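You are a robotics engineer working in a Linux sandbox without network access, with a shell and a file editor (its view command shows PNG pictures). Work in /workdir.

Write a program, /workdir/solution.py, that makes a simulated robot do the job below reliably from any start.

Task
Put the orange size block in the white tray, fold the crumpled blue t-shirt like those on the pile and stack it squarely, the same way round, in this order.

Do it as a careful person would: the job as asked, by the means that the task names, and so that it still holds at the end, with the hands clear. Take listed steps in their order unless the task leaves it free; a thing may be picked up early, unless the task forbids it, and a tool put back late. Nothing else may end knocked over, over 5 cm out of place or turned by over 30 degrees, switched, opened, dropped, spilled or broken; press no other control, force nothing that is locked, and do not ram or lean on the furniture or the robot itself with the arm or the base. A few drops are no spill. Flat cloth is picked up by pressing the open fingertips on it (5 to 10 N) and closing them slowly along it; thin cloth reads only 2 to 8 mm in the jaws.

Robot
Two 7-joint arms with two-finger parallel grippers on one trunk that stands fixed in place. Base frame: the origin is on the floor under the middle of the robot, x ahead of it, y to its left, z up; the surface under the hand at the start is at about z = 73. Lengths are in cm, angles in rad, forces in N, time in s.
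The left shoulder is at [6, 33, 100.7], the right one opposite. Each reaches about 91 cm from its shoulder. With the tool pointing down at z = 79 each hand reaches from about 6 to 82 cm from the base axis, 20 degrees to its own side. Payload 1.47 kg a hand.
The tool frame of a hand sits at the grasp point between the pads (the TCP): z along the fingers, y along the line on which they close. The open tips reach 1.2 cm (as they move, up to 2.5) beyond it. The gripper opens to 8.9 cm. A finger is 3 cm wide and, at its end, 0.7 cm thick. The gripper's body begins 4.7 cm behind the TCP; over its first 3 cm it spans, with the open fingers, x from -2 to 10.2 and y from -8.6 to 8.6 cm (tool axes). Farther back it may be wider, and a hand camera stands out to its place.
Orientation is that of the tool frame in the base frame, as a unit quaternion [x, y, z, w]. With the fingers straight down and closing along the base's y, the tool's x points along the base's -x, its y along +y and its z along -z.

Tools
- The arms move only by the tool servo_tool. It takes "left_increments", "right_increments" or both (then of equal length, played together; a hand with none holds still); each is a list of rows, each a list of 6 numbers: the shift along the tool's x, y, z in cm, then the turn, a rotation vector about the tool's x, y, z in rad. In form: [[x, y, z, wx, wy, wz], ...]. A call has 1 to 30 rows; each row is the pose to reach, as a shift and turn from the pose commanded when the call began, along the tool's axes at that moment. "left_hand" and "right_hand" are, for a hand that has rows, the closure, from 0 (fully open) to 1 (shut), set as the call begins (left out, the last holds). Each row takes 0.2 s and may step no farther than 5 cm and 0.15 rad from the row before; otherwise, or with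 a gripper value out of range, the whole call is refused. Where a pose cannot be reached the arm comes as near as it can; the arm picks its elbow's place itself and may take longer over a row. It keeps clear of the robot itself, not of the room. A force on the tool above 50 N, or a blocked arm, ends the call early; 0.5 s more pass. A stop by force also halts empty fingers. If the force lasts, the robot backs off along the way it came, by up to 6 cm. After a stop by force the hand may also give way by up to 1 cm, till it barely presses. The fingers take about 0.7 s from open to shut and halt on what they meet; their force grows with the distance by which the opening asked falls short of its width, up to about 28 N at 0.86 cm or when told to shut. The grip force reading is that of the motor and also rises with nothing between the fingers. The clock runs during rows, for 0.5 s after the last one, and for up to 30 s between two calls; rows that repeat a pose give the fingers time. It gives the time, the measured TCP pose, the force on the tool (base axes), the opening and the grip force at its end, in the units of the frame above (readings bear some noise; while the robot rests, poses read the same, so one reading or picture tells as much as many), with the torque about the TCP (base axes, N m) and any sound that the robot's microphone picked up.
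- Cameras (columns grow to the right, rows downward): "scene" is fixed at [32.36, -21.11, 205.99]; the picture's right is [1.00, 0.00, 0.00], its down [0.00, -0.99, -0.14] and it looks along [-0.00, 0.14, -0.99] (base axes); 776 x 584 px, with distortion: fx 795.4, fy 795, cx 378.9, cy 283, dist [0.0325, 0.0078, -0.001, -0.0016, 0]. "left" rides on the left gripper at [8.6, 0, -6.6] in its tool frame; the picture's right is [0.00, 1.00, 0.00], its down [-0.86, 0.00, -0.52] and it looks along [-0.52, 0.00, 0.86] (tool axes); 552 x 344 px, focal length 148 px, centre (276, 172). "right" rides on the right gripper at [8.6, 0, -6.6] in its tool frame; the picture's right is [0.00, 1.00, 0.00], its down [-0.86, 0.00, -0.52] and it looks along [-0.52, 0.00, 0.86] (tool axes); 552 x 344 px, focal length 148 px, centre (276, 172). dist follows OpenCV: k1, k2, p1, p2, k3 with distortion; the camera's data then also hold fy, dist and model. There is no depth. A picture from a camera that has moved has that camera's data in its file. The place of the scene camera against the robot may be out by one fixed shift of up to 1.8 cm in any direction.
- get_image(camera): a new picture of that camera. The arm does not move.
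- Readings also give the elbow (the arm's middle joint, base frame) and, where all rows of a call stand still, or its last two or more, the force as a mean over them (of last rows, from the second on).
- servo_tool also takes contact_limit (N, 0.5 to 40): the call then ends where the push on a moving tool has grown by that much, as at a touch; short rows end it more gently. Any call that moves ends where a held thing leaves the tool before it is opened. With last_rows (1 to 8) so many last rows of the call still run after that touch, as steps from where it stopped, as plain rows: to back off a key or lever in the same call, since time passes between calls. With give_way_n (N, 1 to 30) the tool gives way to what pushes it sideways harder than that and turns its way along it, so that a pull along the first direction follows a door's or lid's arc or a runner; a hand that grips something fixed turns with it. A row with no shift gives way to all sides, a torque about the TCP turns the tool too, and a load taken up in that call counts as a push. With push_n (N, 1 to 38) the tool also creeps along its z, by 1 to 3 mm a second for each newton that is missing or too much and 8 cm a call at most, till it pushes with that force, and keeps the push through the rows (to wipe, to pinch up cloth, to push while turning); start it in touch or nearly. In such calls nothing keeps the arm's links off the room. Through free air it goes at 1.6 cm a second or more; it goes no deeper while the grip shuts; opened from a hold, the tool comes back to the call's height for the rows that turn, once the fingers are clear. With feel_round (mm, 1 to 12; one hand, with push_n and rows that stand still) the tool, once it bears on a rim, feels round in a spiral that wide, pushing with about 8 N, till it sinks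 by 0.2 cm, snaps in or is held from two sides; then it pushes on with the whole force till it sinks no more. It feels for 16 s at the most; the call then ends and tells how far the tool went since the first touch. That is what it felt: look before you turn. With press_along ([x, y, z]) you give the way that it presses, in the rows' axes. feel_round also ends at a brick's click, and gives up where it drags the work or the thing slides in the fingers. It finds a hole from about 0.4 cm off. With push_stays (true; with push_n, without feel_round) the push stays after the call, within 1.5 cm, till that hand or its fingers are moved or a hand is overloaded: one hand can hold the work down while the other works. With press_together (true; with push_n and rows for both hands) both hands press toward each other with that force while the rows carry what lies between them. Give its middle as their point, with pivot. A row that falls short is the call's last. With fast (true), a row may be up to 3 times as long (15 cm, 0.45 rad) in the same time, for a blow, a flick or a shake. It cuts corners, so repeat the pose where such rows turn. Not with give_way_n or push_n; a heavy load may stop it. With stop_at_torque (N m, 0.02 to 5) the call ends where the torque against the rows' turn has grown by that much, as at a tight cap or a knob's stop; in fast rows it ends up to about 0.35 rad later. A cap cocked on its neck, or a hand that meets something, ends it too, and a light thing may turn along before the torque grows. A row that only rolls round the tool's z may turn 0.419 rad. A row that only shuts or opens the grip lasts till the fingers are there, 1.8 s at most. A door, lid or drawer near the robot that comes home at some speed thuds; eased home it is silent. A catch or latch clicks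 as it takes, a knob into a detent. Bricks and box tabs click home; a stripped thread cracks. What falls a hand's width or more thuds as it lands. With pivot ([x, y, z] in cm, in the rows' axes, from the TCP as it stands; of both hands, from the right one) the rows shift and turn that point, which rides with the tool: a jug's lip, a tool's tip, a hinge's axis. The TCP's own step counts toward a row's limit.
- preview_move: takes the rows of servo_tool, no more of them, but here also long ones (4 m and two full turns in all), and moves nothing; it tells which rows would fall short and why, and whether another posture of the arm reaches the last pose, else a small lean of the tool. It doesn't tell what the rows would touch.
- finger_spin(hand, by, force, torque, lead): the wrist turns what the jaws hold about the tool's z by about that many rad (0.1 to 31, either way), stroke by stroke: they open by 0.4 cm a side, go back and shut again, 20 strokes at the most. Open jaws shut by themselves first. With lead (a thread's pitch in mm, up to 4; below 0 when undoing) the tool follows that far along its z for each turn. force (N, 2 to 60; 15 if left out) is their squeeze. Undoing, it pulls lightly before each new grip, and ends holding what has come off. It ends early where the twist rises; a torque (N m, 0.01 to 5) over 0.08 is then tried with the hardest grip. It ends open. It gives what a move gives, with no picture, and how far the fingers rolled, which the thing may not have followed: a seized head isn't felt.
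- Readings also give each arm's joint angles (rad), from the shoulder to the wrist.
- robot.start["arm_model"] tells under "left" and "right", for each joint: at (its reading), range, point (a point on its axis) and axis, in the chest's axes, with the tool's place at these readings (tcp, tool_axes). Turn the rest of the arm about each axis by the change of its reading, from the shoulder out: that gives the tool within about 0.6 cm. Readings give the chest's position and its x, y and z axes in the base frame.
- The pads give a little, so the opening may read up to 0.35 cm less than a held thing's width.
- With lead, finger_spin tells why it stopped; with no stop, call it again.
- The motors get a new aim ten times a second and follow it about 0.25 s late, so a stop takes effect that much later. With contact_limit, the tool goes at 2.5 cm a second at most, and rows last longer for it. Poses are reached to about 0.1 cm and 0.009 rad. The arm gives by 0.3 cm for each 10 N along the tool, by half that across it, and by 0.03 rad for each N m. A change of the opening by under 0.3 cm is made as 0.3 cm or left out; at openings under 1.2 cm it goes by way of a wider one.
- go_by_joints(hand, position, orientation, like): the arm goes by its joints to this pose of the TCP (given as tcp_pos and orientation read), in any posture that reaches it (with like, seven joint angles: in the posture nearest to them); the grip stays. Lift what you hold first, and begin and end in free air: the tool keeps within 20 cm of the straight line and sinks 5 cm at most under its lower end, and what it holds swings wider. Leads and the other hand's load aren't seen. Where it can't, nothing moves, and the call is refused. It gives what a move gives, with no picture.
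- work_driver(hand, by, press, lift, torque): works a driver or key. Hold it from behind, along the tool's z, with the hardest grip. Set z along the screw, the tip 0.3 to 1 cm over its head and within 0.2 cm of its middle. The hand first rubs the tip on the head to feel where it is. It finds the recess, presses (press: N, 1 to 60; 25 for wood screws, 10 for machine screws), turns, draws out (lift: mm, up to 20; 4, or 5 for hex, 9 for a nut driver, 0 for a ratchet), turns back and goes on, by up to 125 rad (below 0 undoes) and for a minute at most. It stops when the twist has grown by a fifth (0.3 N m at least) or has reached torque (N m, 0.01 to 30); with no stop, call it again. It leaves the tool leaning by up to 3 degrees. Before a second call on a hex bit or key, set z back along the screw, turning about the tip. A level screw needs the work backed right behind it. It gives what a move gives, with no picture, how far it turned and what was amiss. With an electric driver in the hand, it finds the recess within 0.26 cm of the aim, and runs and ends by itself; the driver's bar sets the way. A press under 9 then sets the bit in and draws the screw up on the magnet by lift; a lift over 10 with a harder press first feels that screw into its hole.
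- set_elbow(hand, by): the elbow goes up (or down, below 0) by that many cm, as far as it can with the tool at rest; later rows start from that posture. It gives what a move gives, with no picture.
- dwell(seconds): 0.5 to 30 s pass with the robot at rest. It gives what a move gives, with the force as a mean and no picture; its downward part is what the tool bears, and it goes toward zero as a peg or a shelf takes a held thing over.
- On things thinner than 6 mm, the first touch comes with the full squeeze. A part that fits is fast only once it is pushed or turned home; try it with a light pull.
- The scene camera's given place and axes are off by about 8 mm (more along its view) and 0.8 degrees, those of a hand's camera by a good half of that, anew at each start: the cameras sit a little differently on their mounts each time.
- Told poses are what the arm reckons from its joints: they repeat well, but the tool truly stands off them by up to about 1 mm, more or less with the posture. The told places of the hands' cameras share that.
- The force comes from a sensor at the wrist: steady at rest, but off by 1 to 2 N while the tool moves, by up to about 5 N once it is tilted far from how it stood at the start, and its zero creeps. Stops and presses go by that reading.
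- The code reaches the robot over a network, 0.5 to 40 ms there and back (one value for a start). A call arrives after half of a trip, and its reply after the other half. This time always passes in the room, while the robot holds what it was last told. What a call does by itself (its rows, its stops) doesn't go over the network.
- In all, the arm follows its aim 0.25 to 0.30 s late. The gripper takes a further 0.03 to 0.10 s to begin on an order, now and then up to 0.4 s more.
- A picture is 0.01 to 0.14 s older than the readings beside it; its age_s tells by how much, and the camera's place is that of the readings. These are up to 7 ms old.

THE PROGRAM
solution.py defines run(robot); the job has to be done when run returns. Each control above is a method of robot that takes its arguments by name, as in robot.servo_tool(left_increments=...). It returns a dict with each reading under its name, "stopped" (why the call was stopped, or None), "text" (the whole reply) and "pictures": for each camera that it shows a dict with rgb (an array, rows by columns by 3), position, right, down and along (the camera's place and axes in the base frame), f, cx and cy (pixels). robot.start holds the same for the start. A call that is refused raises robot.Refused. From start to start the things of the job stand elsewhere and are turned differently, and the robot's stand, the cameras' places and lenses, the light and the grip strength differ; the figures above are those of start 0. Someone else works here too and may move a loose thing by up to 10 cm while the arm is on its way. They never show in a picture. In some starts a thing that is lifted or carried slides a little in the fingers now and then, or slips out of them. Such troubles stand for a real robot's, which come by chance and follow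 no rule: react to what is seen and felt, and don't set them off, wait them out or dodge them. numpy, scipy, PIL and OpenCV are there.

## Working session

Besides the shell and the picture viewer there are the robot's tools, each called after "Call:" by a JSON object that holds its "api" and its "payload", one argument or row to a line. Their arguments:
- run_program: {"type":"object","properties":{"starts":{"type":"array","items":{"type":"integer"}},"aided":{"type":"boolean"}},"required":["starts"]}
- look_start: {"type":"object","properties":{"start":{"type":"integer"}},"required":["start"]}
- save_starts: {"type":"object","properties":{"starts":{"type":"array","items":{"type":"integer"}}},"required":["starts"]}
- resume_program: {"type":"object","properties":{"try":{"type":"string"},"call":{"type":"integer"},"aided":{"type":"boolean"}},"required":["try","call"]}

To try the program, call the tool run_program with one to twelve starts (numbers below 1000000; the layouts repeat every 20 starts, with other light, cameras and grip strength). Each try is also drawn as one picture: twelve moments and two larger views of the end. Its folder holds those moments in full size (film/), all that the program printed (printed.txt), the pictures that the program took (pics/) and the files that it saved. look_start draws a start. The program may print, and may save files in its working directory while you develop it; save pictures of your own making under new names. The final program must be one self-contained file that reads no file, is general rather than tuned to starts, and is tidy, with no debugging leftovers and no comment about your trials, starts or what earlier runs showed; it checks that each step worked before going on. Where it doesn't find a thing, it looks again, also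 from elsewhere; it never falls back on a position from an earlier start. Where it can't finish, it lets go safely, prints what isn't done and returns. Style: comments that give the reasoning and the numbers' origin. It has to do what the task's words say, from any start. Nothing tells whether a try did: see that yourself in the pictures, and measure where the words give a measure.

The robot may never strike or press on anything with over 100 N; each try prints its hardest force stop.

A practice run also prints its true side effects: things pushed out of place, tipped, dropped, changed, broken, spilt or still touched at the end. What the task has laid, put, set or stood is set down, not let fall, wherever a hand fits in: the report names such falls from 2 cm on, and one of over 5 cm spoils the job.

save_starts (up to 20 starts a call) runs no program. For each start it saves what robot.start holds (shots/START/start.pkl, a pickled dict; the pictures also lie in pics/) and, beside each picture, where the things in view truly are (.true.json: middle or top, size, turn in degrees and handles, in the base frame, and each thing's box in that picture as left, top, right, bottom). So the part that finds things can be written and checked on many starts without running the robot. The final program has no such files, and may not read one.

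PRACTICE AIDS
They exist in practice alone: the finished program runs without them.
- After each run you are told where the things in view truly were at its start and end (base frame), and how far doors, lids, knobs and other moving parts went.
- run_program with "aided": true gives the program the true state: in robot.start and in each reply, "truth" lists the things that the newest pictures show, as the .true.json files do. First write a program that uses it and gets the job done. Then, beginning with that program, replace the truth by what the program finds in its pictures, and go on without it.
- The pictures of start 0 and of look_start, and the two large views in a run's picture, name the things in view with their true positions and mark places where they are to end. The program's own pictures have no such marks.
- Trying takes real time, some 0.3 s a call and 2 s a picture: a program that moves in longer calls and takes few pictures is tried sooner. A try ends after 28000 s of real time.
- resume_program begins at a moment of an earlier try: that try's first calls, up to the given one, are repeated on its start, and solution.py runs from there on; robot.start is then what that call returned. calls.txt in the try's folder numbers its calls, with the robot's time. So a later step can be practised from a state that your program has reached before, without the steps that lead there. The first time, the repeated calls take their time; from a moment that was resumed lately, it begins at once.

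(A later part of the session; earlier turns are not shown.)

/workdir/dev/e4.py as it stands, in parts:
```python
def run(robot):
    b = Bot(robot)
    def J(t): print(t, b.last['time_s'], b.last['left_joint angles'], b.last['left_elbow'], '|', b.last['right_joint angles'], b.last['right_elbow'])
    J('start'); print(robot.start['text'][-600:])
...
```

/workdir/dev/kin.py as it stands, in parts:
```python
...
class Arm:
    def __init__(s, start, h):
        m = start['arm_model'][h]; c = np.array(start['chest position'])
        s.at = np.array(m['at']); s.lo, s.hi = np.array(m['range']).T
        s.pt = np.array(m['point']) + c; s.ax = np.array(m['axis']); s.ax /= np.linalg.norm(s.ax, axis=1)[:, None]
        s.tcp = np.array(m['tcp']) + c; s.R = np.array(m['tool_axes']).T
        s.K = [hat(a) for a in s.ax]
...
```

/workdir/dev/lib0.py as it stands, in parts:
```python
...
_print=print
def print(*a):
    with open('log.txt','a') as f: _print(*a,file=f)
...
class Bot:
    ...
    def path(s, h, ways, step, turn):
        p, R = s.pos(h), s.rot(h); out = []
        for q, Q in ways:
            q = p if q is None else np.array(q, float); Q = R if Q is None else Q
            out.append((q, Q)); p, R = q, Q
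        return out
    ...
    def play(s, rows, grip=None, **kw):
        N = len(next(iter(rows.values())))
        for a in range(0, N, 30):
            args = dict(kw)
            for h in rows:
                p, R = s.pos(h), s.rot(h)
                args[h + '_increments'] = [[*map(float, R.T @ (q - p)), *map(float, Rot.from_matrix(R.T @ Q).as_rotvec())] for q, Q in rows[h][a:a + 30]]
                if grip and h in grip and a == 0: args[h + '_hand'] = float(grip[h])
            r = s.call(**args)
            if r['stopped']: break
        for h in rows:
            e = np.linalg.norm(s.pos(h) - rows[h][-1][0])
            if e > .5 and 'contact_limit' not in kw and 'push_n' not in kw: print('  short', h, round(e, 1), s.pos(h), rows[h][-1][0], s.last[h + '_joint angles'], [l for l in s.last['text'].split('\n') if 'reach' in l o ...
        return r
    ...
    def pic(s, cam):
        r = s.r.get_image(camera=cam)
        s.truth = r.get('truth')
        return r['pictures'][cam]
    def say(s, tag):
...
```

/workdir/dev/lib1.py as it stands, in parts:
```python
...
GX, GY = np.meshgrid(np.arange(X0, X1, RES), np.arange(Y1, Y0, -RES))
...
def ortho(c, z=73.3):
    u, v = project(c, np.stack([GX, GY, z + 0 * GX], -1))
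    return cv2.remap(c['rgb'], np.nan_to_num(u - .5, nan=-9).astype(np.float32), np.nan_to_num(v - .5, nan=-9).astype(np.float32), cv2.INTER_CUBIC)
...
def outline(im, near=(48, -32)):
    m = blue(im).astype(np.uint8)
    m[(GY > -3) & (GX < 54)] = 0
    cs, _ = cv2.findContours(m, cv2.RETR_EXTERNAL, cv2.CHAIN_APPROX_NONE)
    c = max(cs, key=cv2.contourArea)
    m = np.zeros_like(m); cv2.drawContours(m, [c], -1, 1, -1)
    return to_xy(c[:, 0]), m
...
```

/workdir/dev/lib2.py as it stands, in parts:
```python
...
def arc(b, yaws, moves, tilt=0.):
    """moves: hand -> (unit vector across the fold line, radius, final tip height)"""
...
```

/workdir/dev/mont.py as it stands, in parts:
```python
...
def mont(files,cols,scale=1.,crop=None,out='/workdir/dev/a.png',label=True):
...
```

View /workdir/dev/b.png

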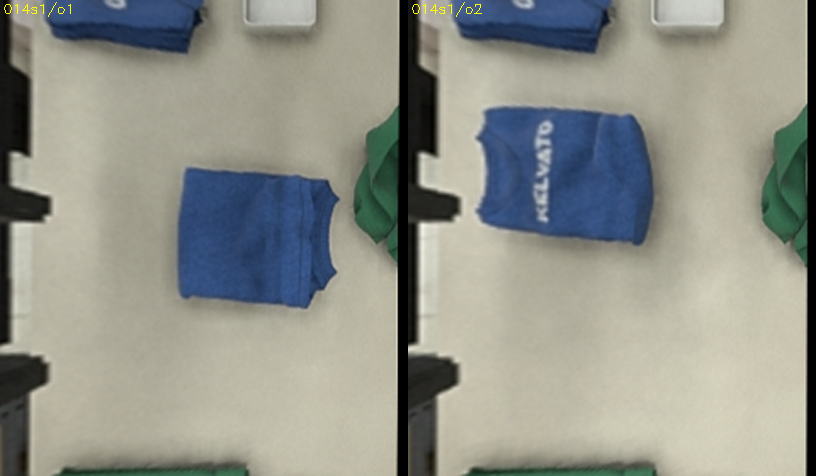

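View /workdir/dev/a.png

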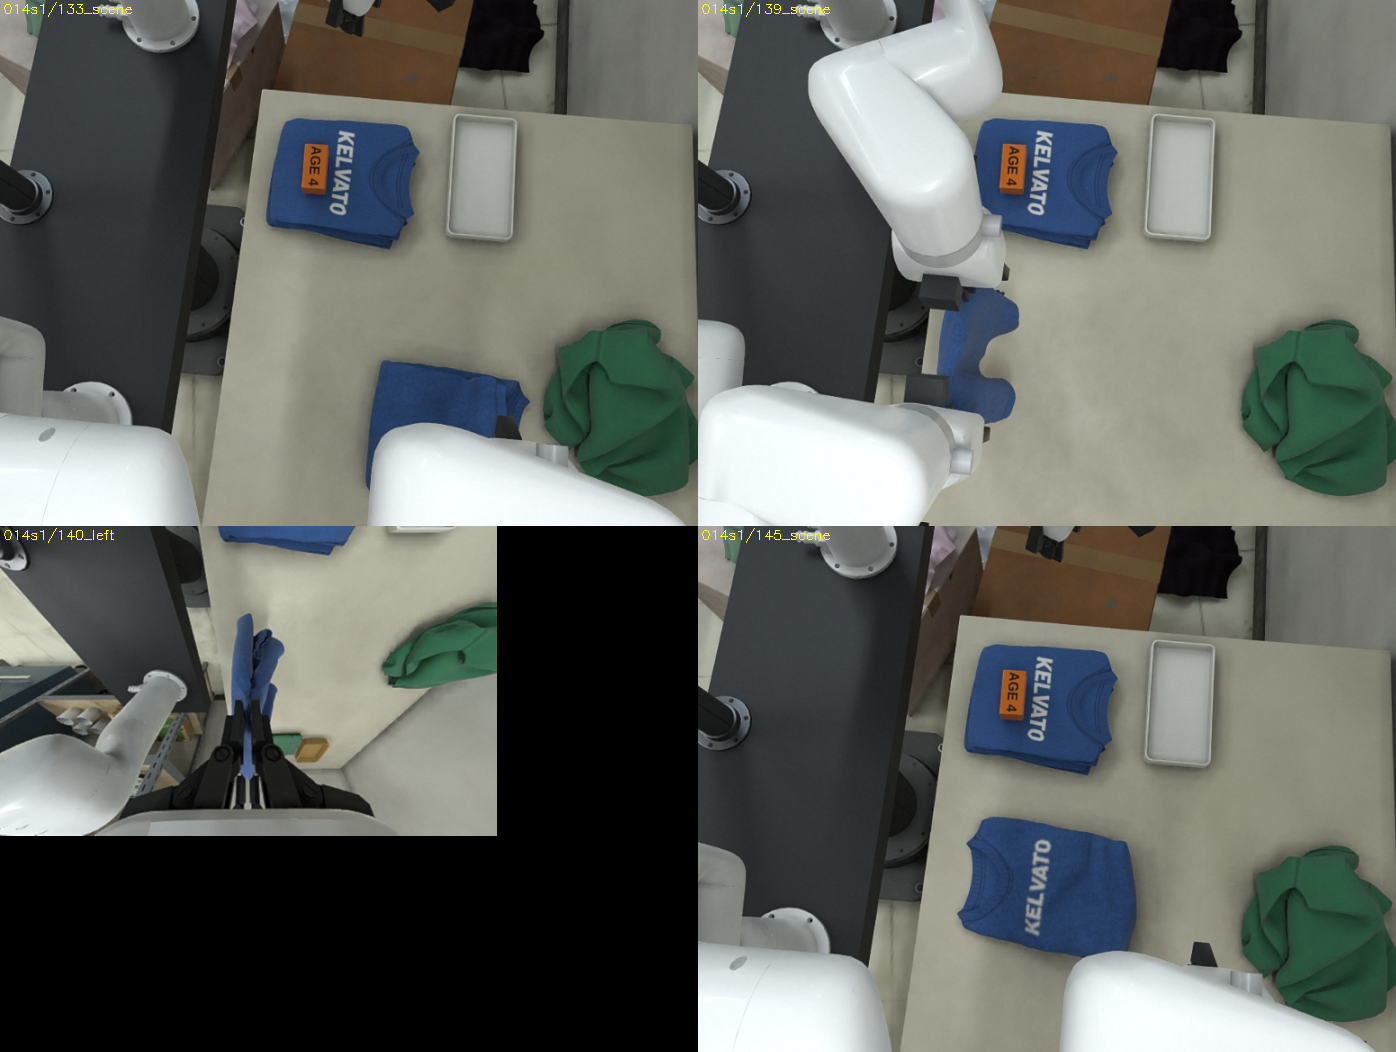

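```bash
cd /workdir; cat > dev/t1.py <<'EOF'
import pickle,sys,json,numpy as np,cv2
exec(open('dev/lib0.py').read().replace("def print(*a):","def _p2(*a):")); exec(open('dev/lib1.py').read())
sys.path.insert(0,'dev'); from mont import mont
ims=[]
for s in range(20):
    S=pickle.load(open(f'shots/{s}/start.pkl','rb'))
    if s==0: print(np.round(S['arm_model']['left']['range'],2)); print(S.keys()); print(S['pictures']['left'].keys())
    print(s,S['left_tcp_pos'],S['right_tcp_pos'],S['left_orientation'],S['left_joint angles'],S['chest position'])
    ims.append(ortho(S['pictures']['left'],75.2)[10:190,20:260,::-1].copy())
mont(ims,5,1.25)
EOF
python3 dev/t1.py
```

```text
[[-3.05  3.05]
 [-2.02  2.06]
 [-3.05  3.05]
 [-0.05  3.16]
 [-3.05  3.05]
 [-1.66  3.11]
 [-3.05  3.05]]
dict_keys(['stopped', 'text', 'time_s', 'left_tcp_pos', 'left_orientation', 'left_force', 'left_ft_torque', 'left_finger_gap', 'left_finger_force', 'left_joint angles', 'left_elbow', 'right_tcp_pos', 'right_orientation', 'right_force', 'right_ft_torque', 'right_finger_gap', 'right_finger_force', 'right_joint angles', 'right_elbow', 'chest position', 'chest axes', 'pictures', 'arm_model'])
dict_keys(['position', 'right', 'down', 'along', 'f', 'cx', 'cy', 'age_s', 'rgb'])
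0 [38.05, 9.16, 110.07] [38.16, -26.14, 107.39] [0.001, 1.0, 0.0, 0.0] [0.67, -0.262, -0.026, 1.93, -0.007, 1.473, -2.498] [-0.0, 0.0, 100.69]
1 [38.23, 8.4, 109.58] [41.03, -35.55, 109.61] [0.0, 1.0, 0.0, 0.0] [0.737, -0.244, -0.073, 1.927, -0.017, 1.459, -2.473] [0.01, -0.01, 100.69]
2 [49.05, 9.21, 103.11] [50.15, -37.25, 100.23] [-0.001, 1.0, 0.0, -0.001] [0.291, 0.045, 0.218, 1.803, -0.01, 1.295, -2.627] [-0.0, 0.01, 100.71]
3 [39.06, 2.87, 105.54] [39.01, -24.8, 104.52] [0.001, 1.0, -0.001, 0.001] [0.572, -0.112, 0.157, 1.909, 0.017, 1.342, -2.419] [0.0, 0.01, 100.69]
4 [38.55, 6.94, 109.39] [40.4, -34.93, 103.32] [0.0, 1.0, 0.0, 0.0] [0.696, -0.206, -0.019, 1.895, -0.003, 1.452, -2.463] [-0.0, 0.01, 100.71]
5 [45.94, 5.29, 102.02] [47.74, -42.7, 101.34] [0.001, 1.0, 0.0, -0.001] [0.476, 0.03, 0.133, 1.854, -0.003, 1.26, -2.534] [0.0, 0.01, 100.72]
6 [38.29, 8.06, 105.55] [42.41, -32.46, 105.88] [0.001, 1.0, 0.0, 0.0] [0.656, -0.241, 0.002, 2.039, 0.0, 1.344, -2.485] [0.02, 0.0, 100.7]
7 [44.98, 11.0, 102.14] [41.74, -32.79, 106.05] [0.0, 1.0, 0.0, 0.0] [0.475, -0.103, 0.037, 1.998, 0.003, 1.246, -2.632] [0.0, 0.0, 100.69]
8 [38.76, 5.66, 105.99] [44.54, -33.11, 106.11] [0.0, 1.0, -0.001, 0.0] [0.635, -0.18, 0.054, 1.969, 0.01, 1.353, -2.456] [-0.0, -0.0, 100.72]
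9 [38.4, 7.66, 106.17] [41.62, -33.45, 102.31] [0.001, 1.0, 0.0, 0.0] [0.695, -0.23, -0.028, 2.012, -0.005, 1.36, -2.473] [-0.01, 0.0, 100.71]
10 [44.81, 11.5, 101.78] [39.23, -24.63, 110.19] [0.001, 1.0, 0.0, 0.0] [0.473, -0.115, 0.031, 2.019, 0.003, 1.236, -2.639] [-0.0, 0.0, 100.71]
11 [38.99, 3.74, 105.86] [38.58, -25.56, 106.67] [0.0, 1.0, 0.0, 0.0] [0.574, -0.133, 0.141, 1.922, 0.019, 1.351, -2.431] [0.01, -0.01, 100.7]
12 [38.46, 7.48, 108.16] [39.08, -24.82, 105.4] [0.0, 1.0, 0.0, 0.0] [0.815, -0.225, -0.131, 1.948, -0.03, 1.417, -2.449] [0.02, 0.0, 100.69]
13 [44.99, 10.8, 105.26] [39.2, -24.63, 110.3] [0.0, 1.0, 0.001, 0.0] [0.476, -0.105, 0.038, 1.909, 0.003, 1.337, -2.627] [0.01, -0.01, 100.7]
14 [38.56, 7.15, 109.5] [40.76, -32.68, 107.58] [-0.001, 1.0, 0.0, -0.001] [0.586, -0.209, 0.075, 1.895, 0.017, 1.456, -2.484] [-0.01, -0.0, 100.68]
15 [38.54, 7.08, 106.02] [46.92, -32.51, 104.29] [0.0, 1.0, 0.0, 0.0] [0.696, -0.216, -0.021, 2.002, -0.005, 1.356, -2.464] [0.0, -0.01, 100.7]
16 [47.92, 11.05, 103.97] [50.13, -40.76, 108.14] [0.001, 1.0, 0.001, 0.0] [0.394, -0.021, 0.087, 1.855, 0.0, 1.307, -2.662] [0.02, -0.01, 100.7]
17 [50.82, 3.03, 102.81] [39.49, -24.21, 106.3] [0.0, 1.0, 0.0, 0.0] [0.187, 0.229, 0.461, 1.607, -0.105, 1.33, -2.48] [-0.0, -0.0, 100.71]
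18 [38.91, 4.33, 108.71] [39.58, -24.05, 110.27] [0.0, 1.0, 0.0, 0.0] [0.583, -0.143, 0.122, 1.852, 0.017, 1.431, -2.44] [0.0, -0.0, 100.7]
19 [39.12, 2.74, 107.86] [43.95, -27.72, 100.07] [-0.001, 1.0, 0.0, 0.0] [0.742, -0.103, 0.0, 1.834, 0.0, 1.41, -2.398] [0.01, -0.01, 100.7]
```

View /workdir/dev/a.png

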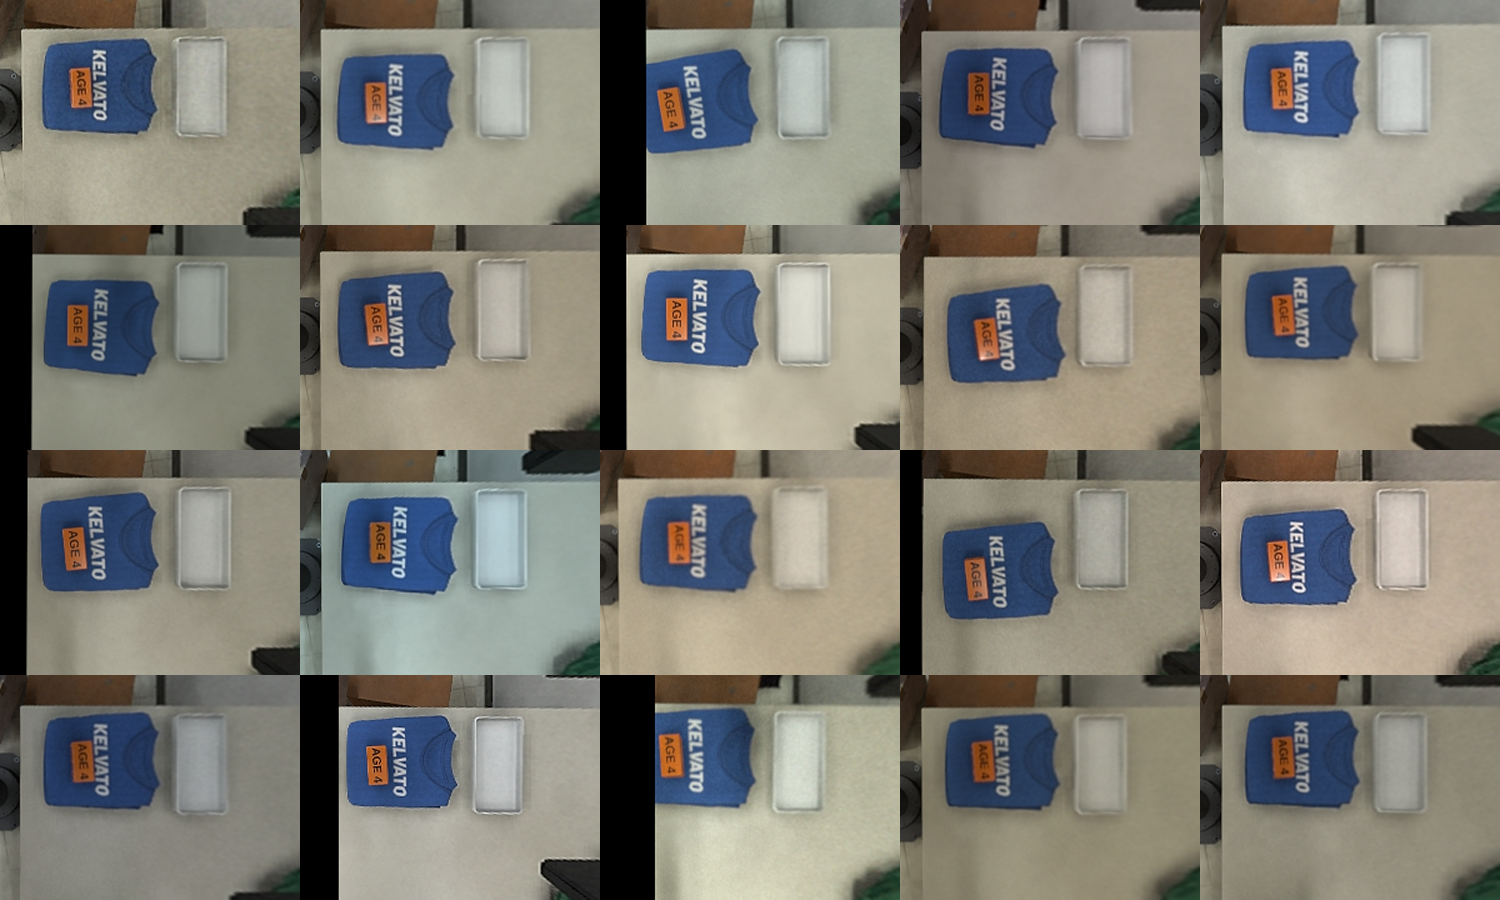

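```bash
cd /workdir; cat > dev/t1.py <<'EOF'
import pickle,sys,json,numpy as np,cv2
exec(open('dev/lib0.py').read().replace("def print(*a):","def _p2(*a):")); exec(open('dev/lib1.py').read())
sys.path.insert(0,'dev'); from mont import mont
ims=[]
for s in range(20):
    S=pickle.load(open(f'shots/{s}/start.pkl','rb'))
    im=ortho(S['pictures']['left'],75.2); f=cv2.GaussianBlur(im.astype(np.float32),(0,0),.7)+5
    k=(GX>30)&(GX<68)&(GY<-7)&(GY>-18)&(im.sum(-1)>0)
    n=f/np.median(f[k],0); c=np.log(n[...,2]/n[...,0]); g=np.log(n[...,2]/n[...,1])
    def at(x,y,r=2): q=(abs(GX-x)<r)&(abs(GY-y)<r); return np.round([np.median(c[q]),np.median(g[q]),np.median(n[q][:,0]),np.median(n[q][:,2])],2)
    T=json.load(open([f for f in __import__('glob').glob(f'shots/{s}/pics/*left.true.json')][0]))
    if s==0: print(T)
    print(s,np.median(f[k],0).round(),'tray',at(60,10),'shirt',at(45,8,1.5),'table',at(60,-8),np.percentile(c[k],[1,99]).round(2),'orange',c[(GX>28)&(GX<45)&(GY>-3)&(GY<18)].min().round(2))
    ims.append(np.clip(128+c*600,0,255).astype(np.uint8)[10:190,20:260,None].repeat(3,2))
mont(ims,5,1.25)
EOF
python3 dev/t1.py
```

```text
{'time_s': 0.0, 'things': [{'name': 'orange size block', 'centre': [35.3, 10.0, 78.6], 'size': [7.0, 3.5, 2.8], 'yaw': -87.0, 'tilt': 0, 'foot_top_z': [77.2, 80.0], 'box': [264, 102, 294, 121]}, {'name': 'team tee tray', 'top': [60.3, 10.2, 73.4], 'size': [19.4, 9.4], 'yaw': -90.0}, {'name': 'blue t-shirt', 'centre': [48.0, -34.2, 76.2], 'corners': [[58.7, -35.9, 73.4], [47.8, -22.3, 73.5], [36.6, -31.2, 73.3], [48.0, -43.5, 73.6]], 'top_z': 83.9, 'own_corners': [[47.1, -38.5, 73.1], [45.2, -33.6, 73.2], [46.8, -22.9, 73.1], [53.5, -38.0, 73.1]], 'lies_open': 0.2, 'neck': [48.3, -30.7, 77.3], 'box': [95, 114, 177, 186]}, {'name': 'folded blue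 t-shirt', 'centre': [39.9, 10.4, 76.1], 'size': [18.9, 22.9, 2.1], 'yaw': -90.0, 'tilt': 0, 'foot_top_z': [75.1, 77.2], 'box': [245, 80, 316, 164]}, {'name': 'folded blue t-shirt', 'centre': [39.8, 9.5, 74.0], 'size': [18.9, 22.9, 2.1], 'yaw': -93.0, 'tilt': 0, 'foot_top_z': [72.8, 75.2], 'box': [245, 77, 310, 153]}, {'name': 'white tray', 'centre': [60.3, 10.2, 74.1], 'size': [20.0, 10.0, 2.2], 'yaw': -90.0, 'tilt': 0, 'foot_top_z': [73.0, 75.2], 'box': [250, 171, 309, 197]}]}
0 [173. 168. 148.] tray [0.11 0.07 1.07 1.19] shirt [0.94 0.52 0.29 0.72] table [-0.   -0.    0.95  0.95] [-0.03  0.03] orange -1.57
1 [179. 178. 161.] tray [0.1  0.07 1.09 1.21] shirt [0.93 0.53 0.28 0.7 ] table [-0.01 -0.    0.98  0.97] [-0.02  0.02] orange -1.38
2 [174. 177. 161.] tray [0.1  0.07 1.12 1.23] shirt [0.95 0.54 0.27 0.7 ] table [-0.01  0.    1.    1.  ] [-0.02  0.01] orange -1.45
3 [164. 156. 142.] tray [0.11 0.07 1.14 1.27] shirt [0.95 0.55 0.28 0.71] table [ 0.   -0.    0.99  0.99] [-0.01  0.02] orange -1.83
4 [192. 189. 175.] tray [0.09 0.06 1.09 1.2 ] shirt [0.96 0.55 0.3  0.76] table [-0.   -0.    0.98  0.98] [-0.02  0.02] orange -1.72
5 [144. 146. 130.] tray [0.1  0.07 1.08 1.2 ] shirt [0.97 0.55 0.24 0.63] table [-0.01 -0.    0.96  0.95] [-0.03  0.01] orange -1.5
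6 [175. 165. 144.] tray [0.11 0.08 1.11 1.24] shirt [0.93 0.54 0.29 0.72] table [-0.   -0.    0.99  0.99] [-0.05  0.03] orange -1.63
7 [199. 191. 169.] tray [0.11 0.07 1.13 1.25] shirt [0.94 0.54 0.3  0.76] table [-0.   -0.    0.98  0.98] [-0.01  0.02] orange -1.39
8 [176. 163. 139.] tray [0.12 0.08 1.11 1.25] shirt [0.95 0.55 0.3  0.8 ] table [-0.   -0.    1.    0.99] [-0.02  0.03] orange -1.55
9 [170. 157. 134.] tray [0.12 0.08 1.14 1.29] shirt [0.95 0.55 0.29 0.77] table [-0.01 -0.01  0.98  0.98] [-0.08  0.05] orange -1.72
10 [165. 161. 144.] tray [0.1  0.07 1.08 1.19] shirt [0.95 0.54 0.28 0.7 ] table [-0.   -0.    0.97  0.97] [-0.02  0.02] orange -1.37
11 [167. 182. 175.] tray [0.11 0.07 1.11 1.23] shirt [0.96 0.54 0.29 0.75] table [0.   0.   0.99 0.99] [-0.01  0.02] orange -1.62
12 [189. 176. 150.] tray [0.11 0.07 1.11 1.23] shirt [0.94 0.53 0.29 0.72] table [-0.   -0.    0.98  0.98] [-0.02  0.03] orange -1.62
13 [162. 155. 136.] tray [0.11 0.07 1.09 1.22] shirt [0.97 0.55 0.29 0.79] table [-0.   -0.    0.98  0.98] [-0.03  0.03] orange -1.04
14 [201. 184. 163.] tray [0.11 0.07 1.09 1.21] shirt [0.93 0.54 0.29 0.71] table [0.   0.   0.98 0.98] [-0.02  0.03] orange -1.38
15 [140. 139. 130.] tray [0.11 0.07 1.12 1.24] shirt [0.98 0.56 0.28 0.77] table [-0.    0.    1.    0.99] [-0.02  0.02] orange -1.67
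16 [181. 179. 167.] tray [0.1  0.07 1.09 1.21] shirt [0.96 0.55 0.28 0.71] table [-0.01 -0.01  0.98  0.96] [-0.03  0.01] orange -1.43
17 [210. 209. 184.] tray [0.09 0.06 1.03 1.13] shirt [0.93 0.53 0.27 0.67] table [-0.01 -0.    0.98  0.97] [-0.03  0.02] orange -1.54
18 [153. 146. 122.] tray [0.13 0.09 1.11 1.27] shirt [0.98 0.56 0.29 0.78] table [ 0.   -0.    0.98  0.98] [-0.01  0.03] orange -1.81
19 [152. 147. 129.] tray [0.11 0.07 1.09 1.21] shirt [0.98 0.55 0.29 0.79] table [0. 0. 1. 1.] [-0.01  0.02] orange -1.77
```

View /workdir/dev/a.png

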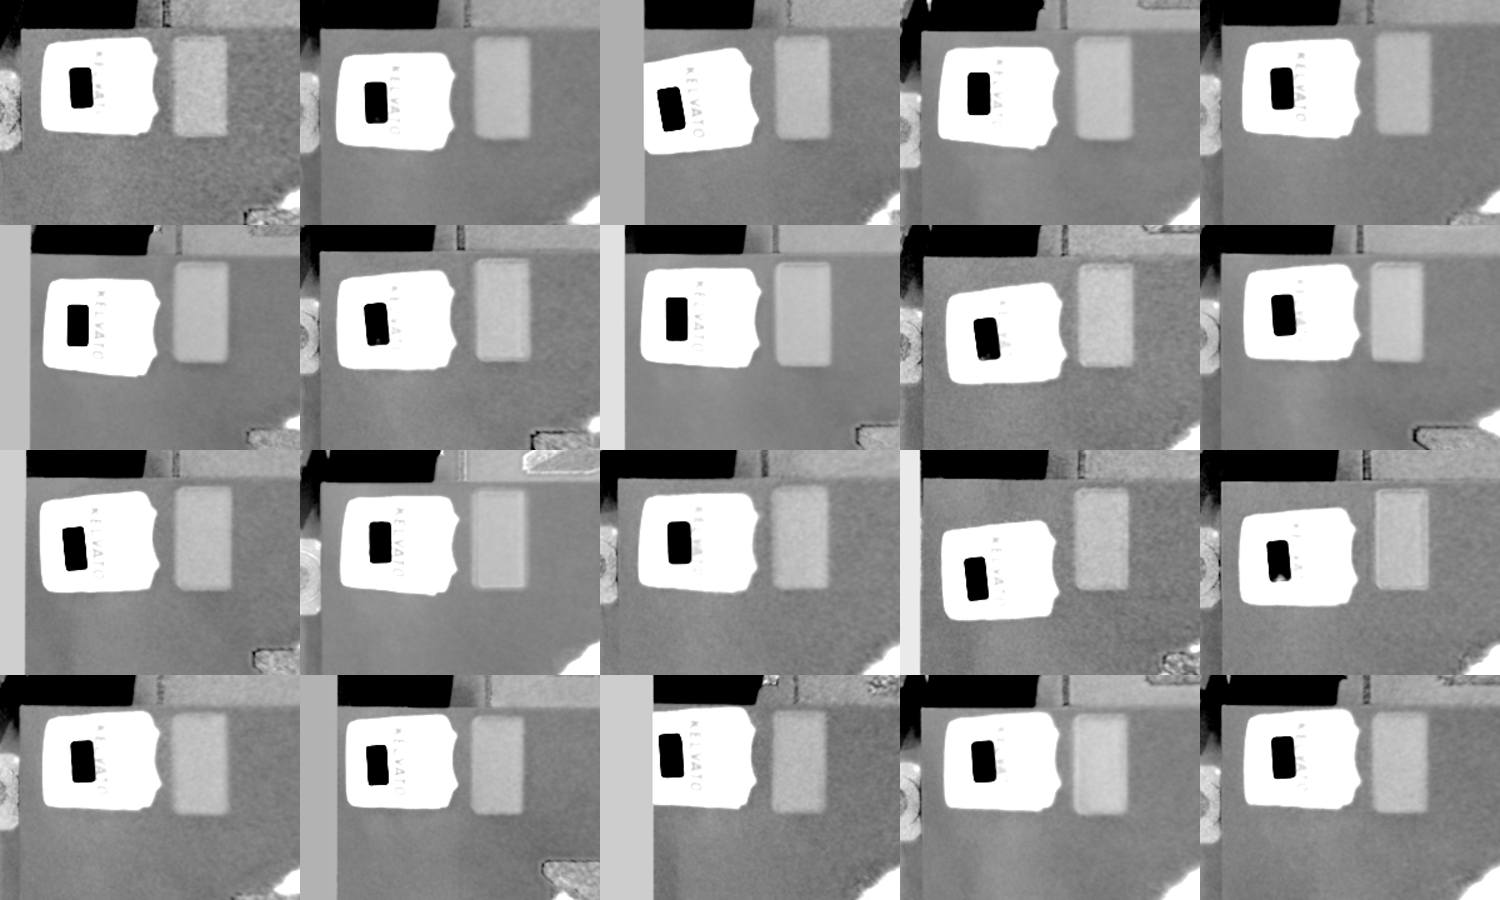

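```bash
cd /workdir; python3 - <<'EOF'
import json,glob
seen={}
for f in sorted(glob.glob('shots/*/pics/*.true.json')):
    for t in json.load(open(f))['things']:
        seen.setdefault(t['name'],[]).append(t)
for k,v in seen.items():
    print(k,len(v),{a:b for a,b in v[0].items() if a!='box'})
EOF
python3 - <<'EOF'
import cv2,numpy as np,sys
sys.path.insert(0,'/workdir/dev'); from mont import mont
out=[]
for f in ['runs/009_start1/o1.png','runs/009_start1/o2.png','runs/004_start1/o0.png']:
    im=cv2.imread('/workdir/'+f); fl=im.astype(np.float32)+5
    m=((fl[...,0]>1.25*fl[...,2])&(fl[...,0]>1.1*fl[...,1])).astype(np.uint8); m[:135]=0
    c=max(cv2.findContours(m,cv2.RETR_EXTERNAL,cv2.CHAIN_APPROX_NONE)[0],key=cv2.contourArea)
    a=cv2.approxPolyDP(c,1.5,True)[:,0]
    print(f,[(float(15+x*.25),float(30-y*.25)) for x,y in a])
    out.append(cv2.convertScaleAbs(im[130:340,20:240],alpha=1.7))
mont(out,3,2.3)
EOF
```

```text
orange size block 60 {'name': 'orange size block', 'centre': [35.3, 10.0, 78.6], 'size': [7.0, 3.5, 2.8], 'yaw': -87.0, 'tilt': 0, 'foot_top_z': [77.2, 80.0]}
team tee tray 60 {'name': 'team tee tray', 'top': [60.3, 10.2, 73.4], 'size': [19.4, 9.4], 'yaw': -90.0}
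blue t-shirt 60 {'name': 'blue t-shirt', 'centre': [48.0, -34.2, 76.2], 'corners': [[58.7, -35.9, 73.4], [47.8, -22.3, 73.5], [36.6, -31.2, 73.3], [48.0, -43.5, 73.6]], 'top_z': 83.9, 'own_corners': [[47.1, -38.5, 73.1], [45.2, -33.6, 73.2], [46.8, -22.9, 73.1], [53.5, -38.0, 73.1]], 'lies_open': 0.2, 'neck': [48.3, -30.7, 77.3]}
folded blue t-shirt 120 {'name': 'folded blue t-shirt', 'centre': [39.9, 10.4, 76.1], 'size': [18.9, 22.9, 2.1], 'yaw': -90.0, 'tilt': 0, 'foot_top_z': [75.1, 77.2]}
white tray 60 {'name': 'white tray', 'centre': [60.3, 10.2, 74.1], 'size': [20.0, 10.0, 2.2], 'yaw': -90.0, 'tilt': 0, 'foot_top_z': [73.0, 75.2]}
green shorts 3 {'name': 'green shorts', 'centre': [81.9, -21.3, 76.5], 'corners': [[90.0, -32.9, 73.3], [86.4, -10.3, 73.1], [72.0, -15.5, 77.9], [77.1, -33.2, 75.4]], 'top_z': 85.1, 'own_corners': [[77.1, -20.0, 73.1], [77.7, -31.8, 73.1], [88.7, -32.9, 73.5], [90.9, -18.1, 73.2]], 'lies_open': 0.17, 'neck': [84.1, -28.7, 73.1]}
notepad 6 {'name': 'notepad', 'centre': [42.3, -72.8, 77.1], 'size': [5.0, 8.5, 1.8], 'yaw': -95.0, 'tilt': 0, 'foot_top_z': [76.2, 78.0]}
folded green shorts 6 {'name': 'folded green shorts', 'centre': [42.5, -77.4, 75.4], 'size': [31.7, 27.8, 1.6], 'yaw': -89.0, 'tilt': 0, 'foot_top_z': [74.6, 76.2]}
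runs/009_start1/o1.png [(62.0, -12.0), (56.75, -10.25), (51.25, -12.5), (49.75, -14.0), (23.25, -14.75), (23.0, -16.75), (24.75, -18.5), (25.0, -21.25), (26.5, -22.25), (26.5, -23.5), (25.25, -25.0), (25.5, -40.25), (24.75, -46.25), (27.5, -46.75), (50.25, -46.75), (50.75, -49.0), (51.5, -49.75), (55.75, -49.75), (56.75, -50.25), (59.75, -50.0), (62.75, -47.75), (67.5, -37.25), (68.75, -36.0), (67.25, -32.5), (67.25, -27.75), (68.25, -25.25), (66.75, -23.0), (65.0, -18.5), (62.5, -15.5)]
runs/009_start1/o2.png [(64.25, -12.25), (60.25, -10.0), (56.0, -10.0), (52.5, -11.25), (52.25, -12.5), (51.5, -13.0), (34.0, -12.25), (26.75, -12.5), (26.0, -21.25), (26.5, -22.75), (25.25, -24.25), (26.0, -25.0), (26.0, -36.25), (25.25, -44.5), (27.5, -45.0), (51.0, -45.25), (51.75, -45.75), (50.75, -47.5), (51.25, -48.5), (56.5, -49.5), (59.25, -49.25), (63.5, -47.0), (67.25, -39.5), (68.25, -36.25), (69.5, -34.75), (68.0, -30.0), (68.25, -26.25), (69.25, -23.75), (68.5, -23.25), (66.25, -18.25), (64.0, -15.25), (64.5, -14.0)]
runs/004_start1/o0.png [(30.25, -11.75), (30.5, -15.5), (33.0, -20.25), (35.0, -27.25), (37.25, -40.75), (36.75, -42.75), (32.5, -47.25), (31.0, -47.75), (29.75, -49.0), (30.0, -49.75), (33.5, -51.0), (38.5, -51.5), (51.75, -49.5), (52.75, -47.25), (55.5, -44.5), (57.5, -43.25), (60.25, -42.5), (60.5, -40.5), (62.5, -36.25), (63.75, -31.75), (64.0, -23.25), (63.5, -19.5), (55.75, -18.75), (54.5, -22.0), (53.75, -22.25), (51.0, -20.25), (44.5, -17.0)]
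```

View /workdir/dev/a.png

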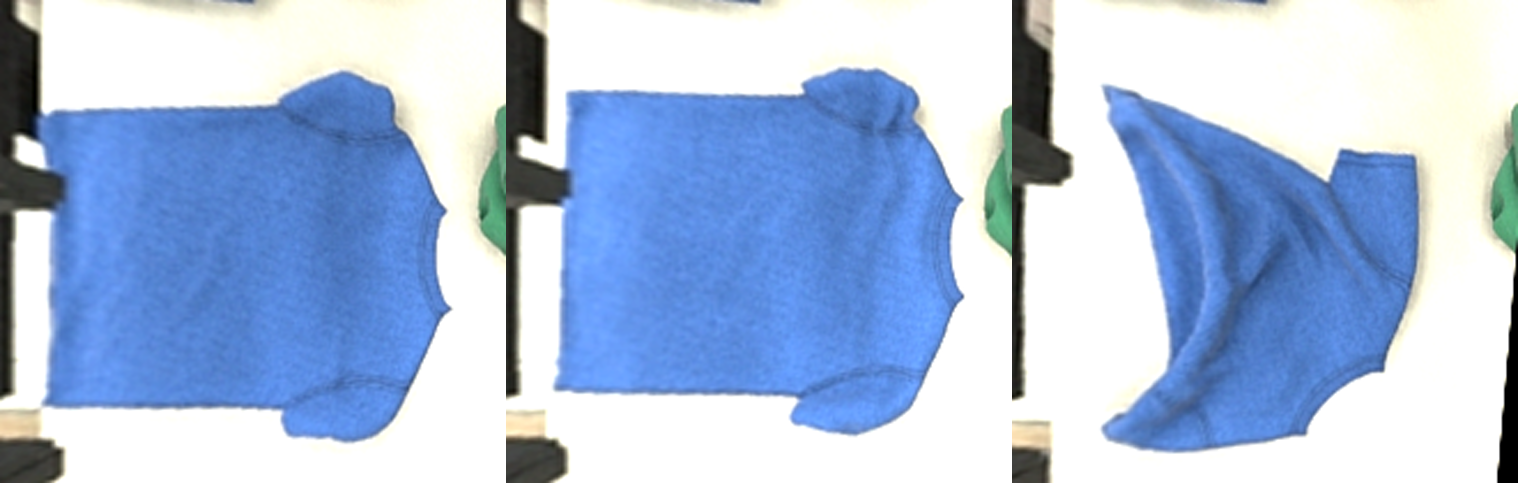

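```bash
cd /workdir/dev; cat > main.py <<'EOF'
"""Put the size block in the tray, then fold the crumpled t-shirt and stack it on the pile.

The shirt is shaken out by hanging it from points of its outline and laying it down again, until
it lies flat, face down, with its collar towards the robot. Its sides are folded in, the hem is
folded up to the shoulders, and the packet is lifted by that fold and laid on the pile, which
turns it face up with the collar away from the robot. Lengths are in cm, angles in degrees.
"""
import cv2
import numpy as np
from scipy.ndimage import gaussian_filter1d, map_coordinates
from scipy.optimize import least_squares
from scipy.spatial.transform import Rotation

TABLE = 73.0
SHOULDER = {'left': np.array([6., 33., 100.7]), 'right': np.array([6., -33., 100.7])}
TIP = 2.5            # nearly shut fingertips stand this far beyond the TCP
OPENING = 8.9
MIDDLE = -30.        # y of the middle of the bare table, between the two piles
NEAR, FAR = 25., 71.  # x of the table's near edge and of the end of its bare part

# The shirt's pattern, measured flat: (way from the neck points towards the hem, way sideways).
LENGTH, HALF_WIDTH = 43.5, 16.25
NECKLINE = [(1.3, 7), (0, 5.4), (1.1, 3.8), (1.6, 0), (1.1, -3.8), (0, -5.4), (1.3, -7)]
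SHOULDERS = [(3.7, 11.7), *NECKLINE, (3.7, -11.7)]
HEM = [(31, -HALF_WIDTH), (LENGTH, -HALF_WIDTH), (LENGTH, HALF_WIDTH), (31, HALF_WIDTH)]
CORNER = [(-10, 0), (0, 0), (0, 10)]
# A shirt of the pile, in the same coordinates.
FOLDED_LENGTH, FOLDED_HALF_WIDTH, FOLDED_HEIGHT = 22.9, 9.45, 2.1
FOLDED = [(FOLDED_LENGTH, -FOLDED_HALF_WIDTH), (FOLDED_LENGTH, FOLDED_HALF_WIDTH),
          (2.5, FOLDED_HALF_WIDTH), *NECKLINE, (2.5, -FOLDED_HALF_WIDTH), (FOLDED_LENGTH - 1, -FOLDED_HALF_WIDTH)]
BLOCK_HEIGHT = 2.8
TRAY_SIZE, TRAY_HEIGHT = (20., 10.), 2.2


class Setback(Exception):
    """A step did not work; the caller looks again and goes on from what it sees."""


def unit(angle):
    return np.array([np.cos(np.radians(angle)), np.sin(np.radians(angle))])


def heading(vector):
    return np.degrees(np.arctan2(vector[1], vector[0]))


def wrap(angle, period=360.):
    return (angle + period / 2) % period - period / 2


def norm(vector):
    return np.linalg.norm(vector, axis=-1)


# ---------------------------------------------------------------------------------------- arms
# A hand's stance is [x, y, z of the fingertips, facing, lean x, lean y]. Facing is the heading of
# the camera's side, so the fingers close across it; lean (rad) is where the fingers point.

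def bearing(hand, point):
    return heading(np.asarray(point[:2]) - SHOULDER[hand][:2])


def tool_axes(facing, lean):
    turn = Rotation.from_rotvec([lean[1], -lean[0], 0]) * Rotation.from_euler('z', facing, degrees=True)
    return turn.as_matrix() @ np.diag([1., -1., -1.])


def stance(hand, tip, facing, level=False, least=0.):
    """The stance that leans no more than reach demands; level keeps both fingertips equally high."""
    way = bearing(hand, tip)
    if level:
        way = facing if np.cos(np.radians(facing - way)) > 0 else facing + 180
    for angle in np.radians(np.arange(0, 82, 2)):
        # A lean with the camera's side down moves the wrist away from the other hand.
        lean = angle * unit(way) - np.radians(least) * unit(facing)
        along = tool_axes(facing, lean)[:, 2]
        # The wrist joint lies 24.7 behind the TCP and 7.6 off its axis; 62 leaves the elbow bent.
        gap = SHOULDER[hand] - (np.asarray(tip) - (TIP + 24.7) * along)
        if np.hypot(gap @ along, norm(np.cross(gap, along)) - 7.6) < 62:
            break
    # A leaning finger meets the table with its edge, which lies lower than its middle.
    return np.array([*tip[:2], tip[2] + 1.2 * np.sin(norm(lean)), facing, *lean])


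class Hands:
    REST = {'left': (38., 28., 101.), 'right': (52., MIDDLE - 1, 110.5)}

    def __init__(self, robot):
        self.robot, self.now = robot, robot.start

    def pose(self, hand):
        return np.array(self.now[hand + '_tcp_pos']), Rotation.from_quat(self.now[hand + '_orientation']).as_matrix()

    def stance(self, hand):
        tcp, axes = self.pose(hand)
        along = axes[:, 2]
        lean = unit(heading(along)) * np.arccos(min(1, -along[2]))
        facing = -heading(tool_axes(0, lean).T @ axes[:, 0])
        # The last joint tells which way round the wrist is wound.
        wound = bearing(hand, tcp) + np.degrees(self.now[hand + '_joint angles'][6])
        return np.array([*(tcp + TIP * along), wound + wrap(facing - wound), *lean])

    def gap(self, hand):
        return self.now[hand + '_finger_gap']

    def raised(self, hand, by):
        return self.stance(hand) + [0, 0, by, 0, 0, 0]

    def move(self, paths, step=4.5, gap=None, **options):
        """Take the hands together through their lists of stances; gap sets the jaws at the outset."""
        rows = {hand: [self.stance(hand)] for hand in paths}
        for goals in zip(*paths.values()):
            ways = [goal - rows[hand][-1] for hand, goal in zip(paths, goals)]
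            turns = [np.hypot(np.radians(way[3]), norm(way[4:])) for way in ways]
            count = int(np.ceil(max(*(norm(way[:3]) / step for way in ways), max(turns) / .135, 1e-6)))
            for hand, goal in zip(paths, goals):
                rows[hand] += list(np.linspace(rows[hand][-1], goal, count + 1)[1:])
        for first in range(1, len(rows[hand]), 30):
            order = dict(options)
            for hand in paths:
                tcp, axes = self.pose(hand)
                order[hand + '_increments'] = increments = []
                for row in rows[hand][first:first + 30]:
                    goal = tool_axes(row[3], row[4:])
                    shift = axes.T @ (row[:3] - TIP * goal[:, 2] - tcp)
                    increments.append([*shift.tolist(), *Rotation.from_matrix(axes.T @ goal).as_rotvec().tolist()])
                if gap is not None:
                    order[hand + '_hand'] = 1 - gap / OPENING
            self.now = self.robot.servo_tool(**order)
            if 'contact_limit' in options:
                continue
            if self.now['stopped']:
                raise Setback(self.now['stopped'])
            for hand in paths:
                if norm(self.stance(hand)[:3] - rows[hand][first:first + 30][-1][:3]) > 2.5:
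                    raise Setback(f'the {hand} arm fell short')

    def jaws(self, hands, gap, rows=1, **options):
        for hand in hands:
            options.update({hand + '_increments': [[0.] * 6] * rows, hand + '_hand': 1 - gap / OPENING})
        self.now = self.robot.servo_tool(**options)

    def resting(self, hand):
        return stance(hand, self.REST[hand], bearing(hand, self.REST[hand]))

    def unwind(self, hand):
        """Go to rest by the joints, elbow up and wrist in the middle of its range."""
        rest = self.resting(hand)
        axes = tool_axes(rest[3], rest[4:])
        self.now = self.robot.go_by_joints(
            hand=hand, position=(rest[:3] - TIP * axes[:, 2]).tolist(),
            orientation=Rotation.from_matrix(axes).as_quat().tolist(),
            like=[-float(np.radians(rest[3])), .1, 0, 1.4, 0, 1.3, 0])

    def withdraw(self):
        """Both hands to rest, straight up at first; the right camera then overlooks the table."""
        paths = {}
        for hand in SHOULDER:
            here, rest = self.stance(hand), self.resting(hand)
            if norm(here[:3] - rest[:3]) > 2 or abs(here[3] - rest[3]) > 5:
                paths[hand] = [self.raised(hand, np.clip(TABLE + 12 - here[2], 0, 9)), rest]
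        if paths:
            self.move(paths)

    def let_go(self):
        """Lower whatever is still held to the table, open, and come to rest in a known posture."""
        holding = [hand for hand in SHOULDER if .05 < self.gap(hand) < 1.5]
        try:
            if holding:
                self.move({hand: [stance(hand, [*self.stance(hand)[:2], TABLE + 8], self.stance(hand)[3])]
                           for hand in holding})
        except Setback:
            pass
        self.jaws(SHOULDER, 4.)
        try:
            self.withdraw()
        except Setback:
            pass
        for hand in SHOULDER:
            self.unwind(hand)

    def look(self, hand):
        return self.robot.get_image(camera=hand)['pictures'][hand]

    def pinch(self, spots, gap=3.5, surface=TABLE, thickness=1.5, least=0.):
        """Pinch up cloth at spots, {hand: (xy, facing)}: press with 7 N and shut while pressing."""
        over = {hand: stance(hand, [*xy, surface + thickness], facing, True, least)
                for hand, (xy, facing) in spots.items()}
        self.move({hand: [goal + [0, 0, 9, 0, 0, 0], goal] for hand, goal in over.items()}, gap=gap)
        self.jaws(spots, gap, rows=2, push_n=7)
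        self.jaws(spots, 0, rows=2, push_n=7)
        self.check_hold(spots)

    def check_hold(self, hands):
        # Empty jaws read 0, a single layer reads 0.1 or more.
        for hand in hands:
            if self.gap(hand) < .05:
                raise Setback(f'the {hand} hand holds no cloth')

    def carry(self, paths, step=4.):
        self.move(paths, step, gap=0)
        self.check_hold(paths)


# -------------------------------------------------------------------------------------- seeing

class TopView:
    """A hand camera's picture, redrawn as a map of the level z, in colours relative to the table's."""
    CELL = .25
    X, Y = np.meshgrid(np.arange(10, 95, CELL), np.arange(-75, 35, CELL))

    def __init__(self, picture, z):
        ray = np.stack([self.X, self.Y, np.full_like(self.X, z)], -1) - picture['position']
        depth = np.maximum(ray @ np.array(picture['along']), .1)
        column = picture['cx'] + picture['f'] * (ray @ np.array(picture['right'])) / depth - .5
        row = picture['cy'] + picture['f'] * (ray @ np.array(picture['down'])) / depth - .5
        self.rgb = cv2.remap(picture['rgb'], column.astype(np.float32), row.astype(np.float32), cv2.INTER_CUBIC)
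        colour = cv2.GaussianBlur(self.rgb.astype(np.float32), (0, 0), .7) + 5
        # Most of what is bright and pale in front of the robot is the table.
        pale = (colour.min(-1) > 70) & (colour.max(-1) < 1.5 * colour.min(-1))
        pale &= (self.X > NEAR) & (self.X < 85) & (self.Y < 20)
        if pale.sum() < 200:
            raise Setback('the table is not in view')
        self.red, self.green, self.blue = np.moveaxis(colour / np.median(colour[pale], 0), -1, 0)
        # Log of blue over red: 0 on the table, 0.1 on the tray, 0.95 on the shirts, -1.5 on the block.
        self.tint = np.log(self.blue / self.red)
        self.cloth = (self.tint > .33) & (self.blue > 1.18 * self.green) & (self.blue > .2)

    @classmethod
    def place(cls, cells):
        return np.asarray(cells) * cls.CELL + [cls.X[0, 0], cls.Y[0, 0]]

    @classmethod
    def cell(cls, points):
        return (np.asarray(points) - [cls.X[0, 0], cls.Y[0, 0]]) / cls.CELL

    @classmethod
    def within(cls, frame, along, across):
        """Mask of the cells that lie in the given ranges of a frame's coordinates."""
        u, v = np.moveaxis(frame.local(np.stack([cls.X, cls.Y], -1)), -1, 0)
        return (u > along[0]) & (u < along[1]) & (v > across[0]) & (v < across[1])

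    def shows_print(self, frame):
        """The white print lies on the chest, 9 to 16 from the neck, and covers some 25 square cm."""
        chest = self.within(frame, (8, 17), (-6.5, 6.5))
        return np.sum(self.red[chest] > 1.8 * np.percentile(self.red[chest], 40)) * self.CELL ** 2 > 6


class Frame:
    """Where a pattern lies on the table, and how far (rms) the outline strays from it."""

    def __init__(self, origin, angle, misfit=0.):
        self.origin, self.angle, self.misfit = np.asarray(origin, float), wrap(angle), misfit
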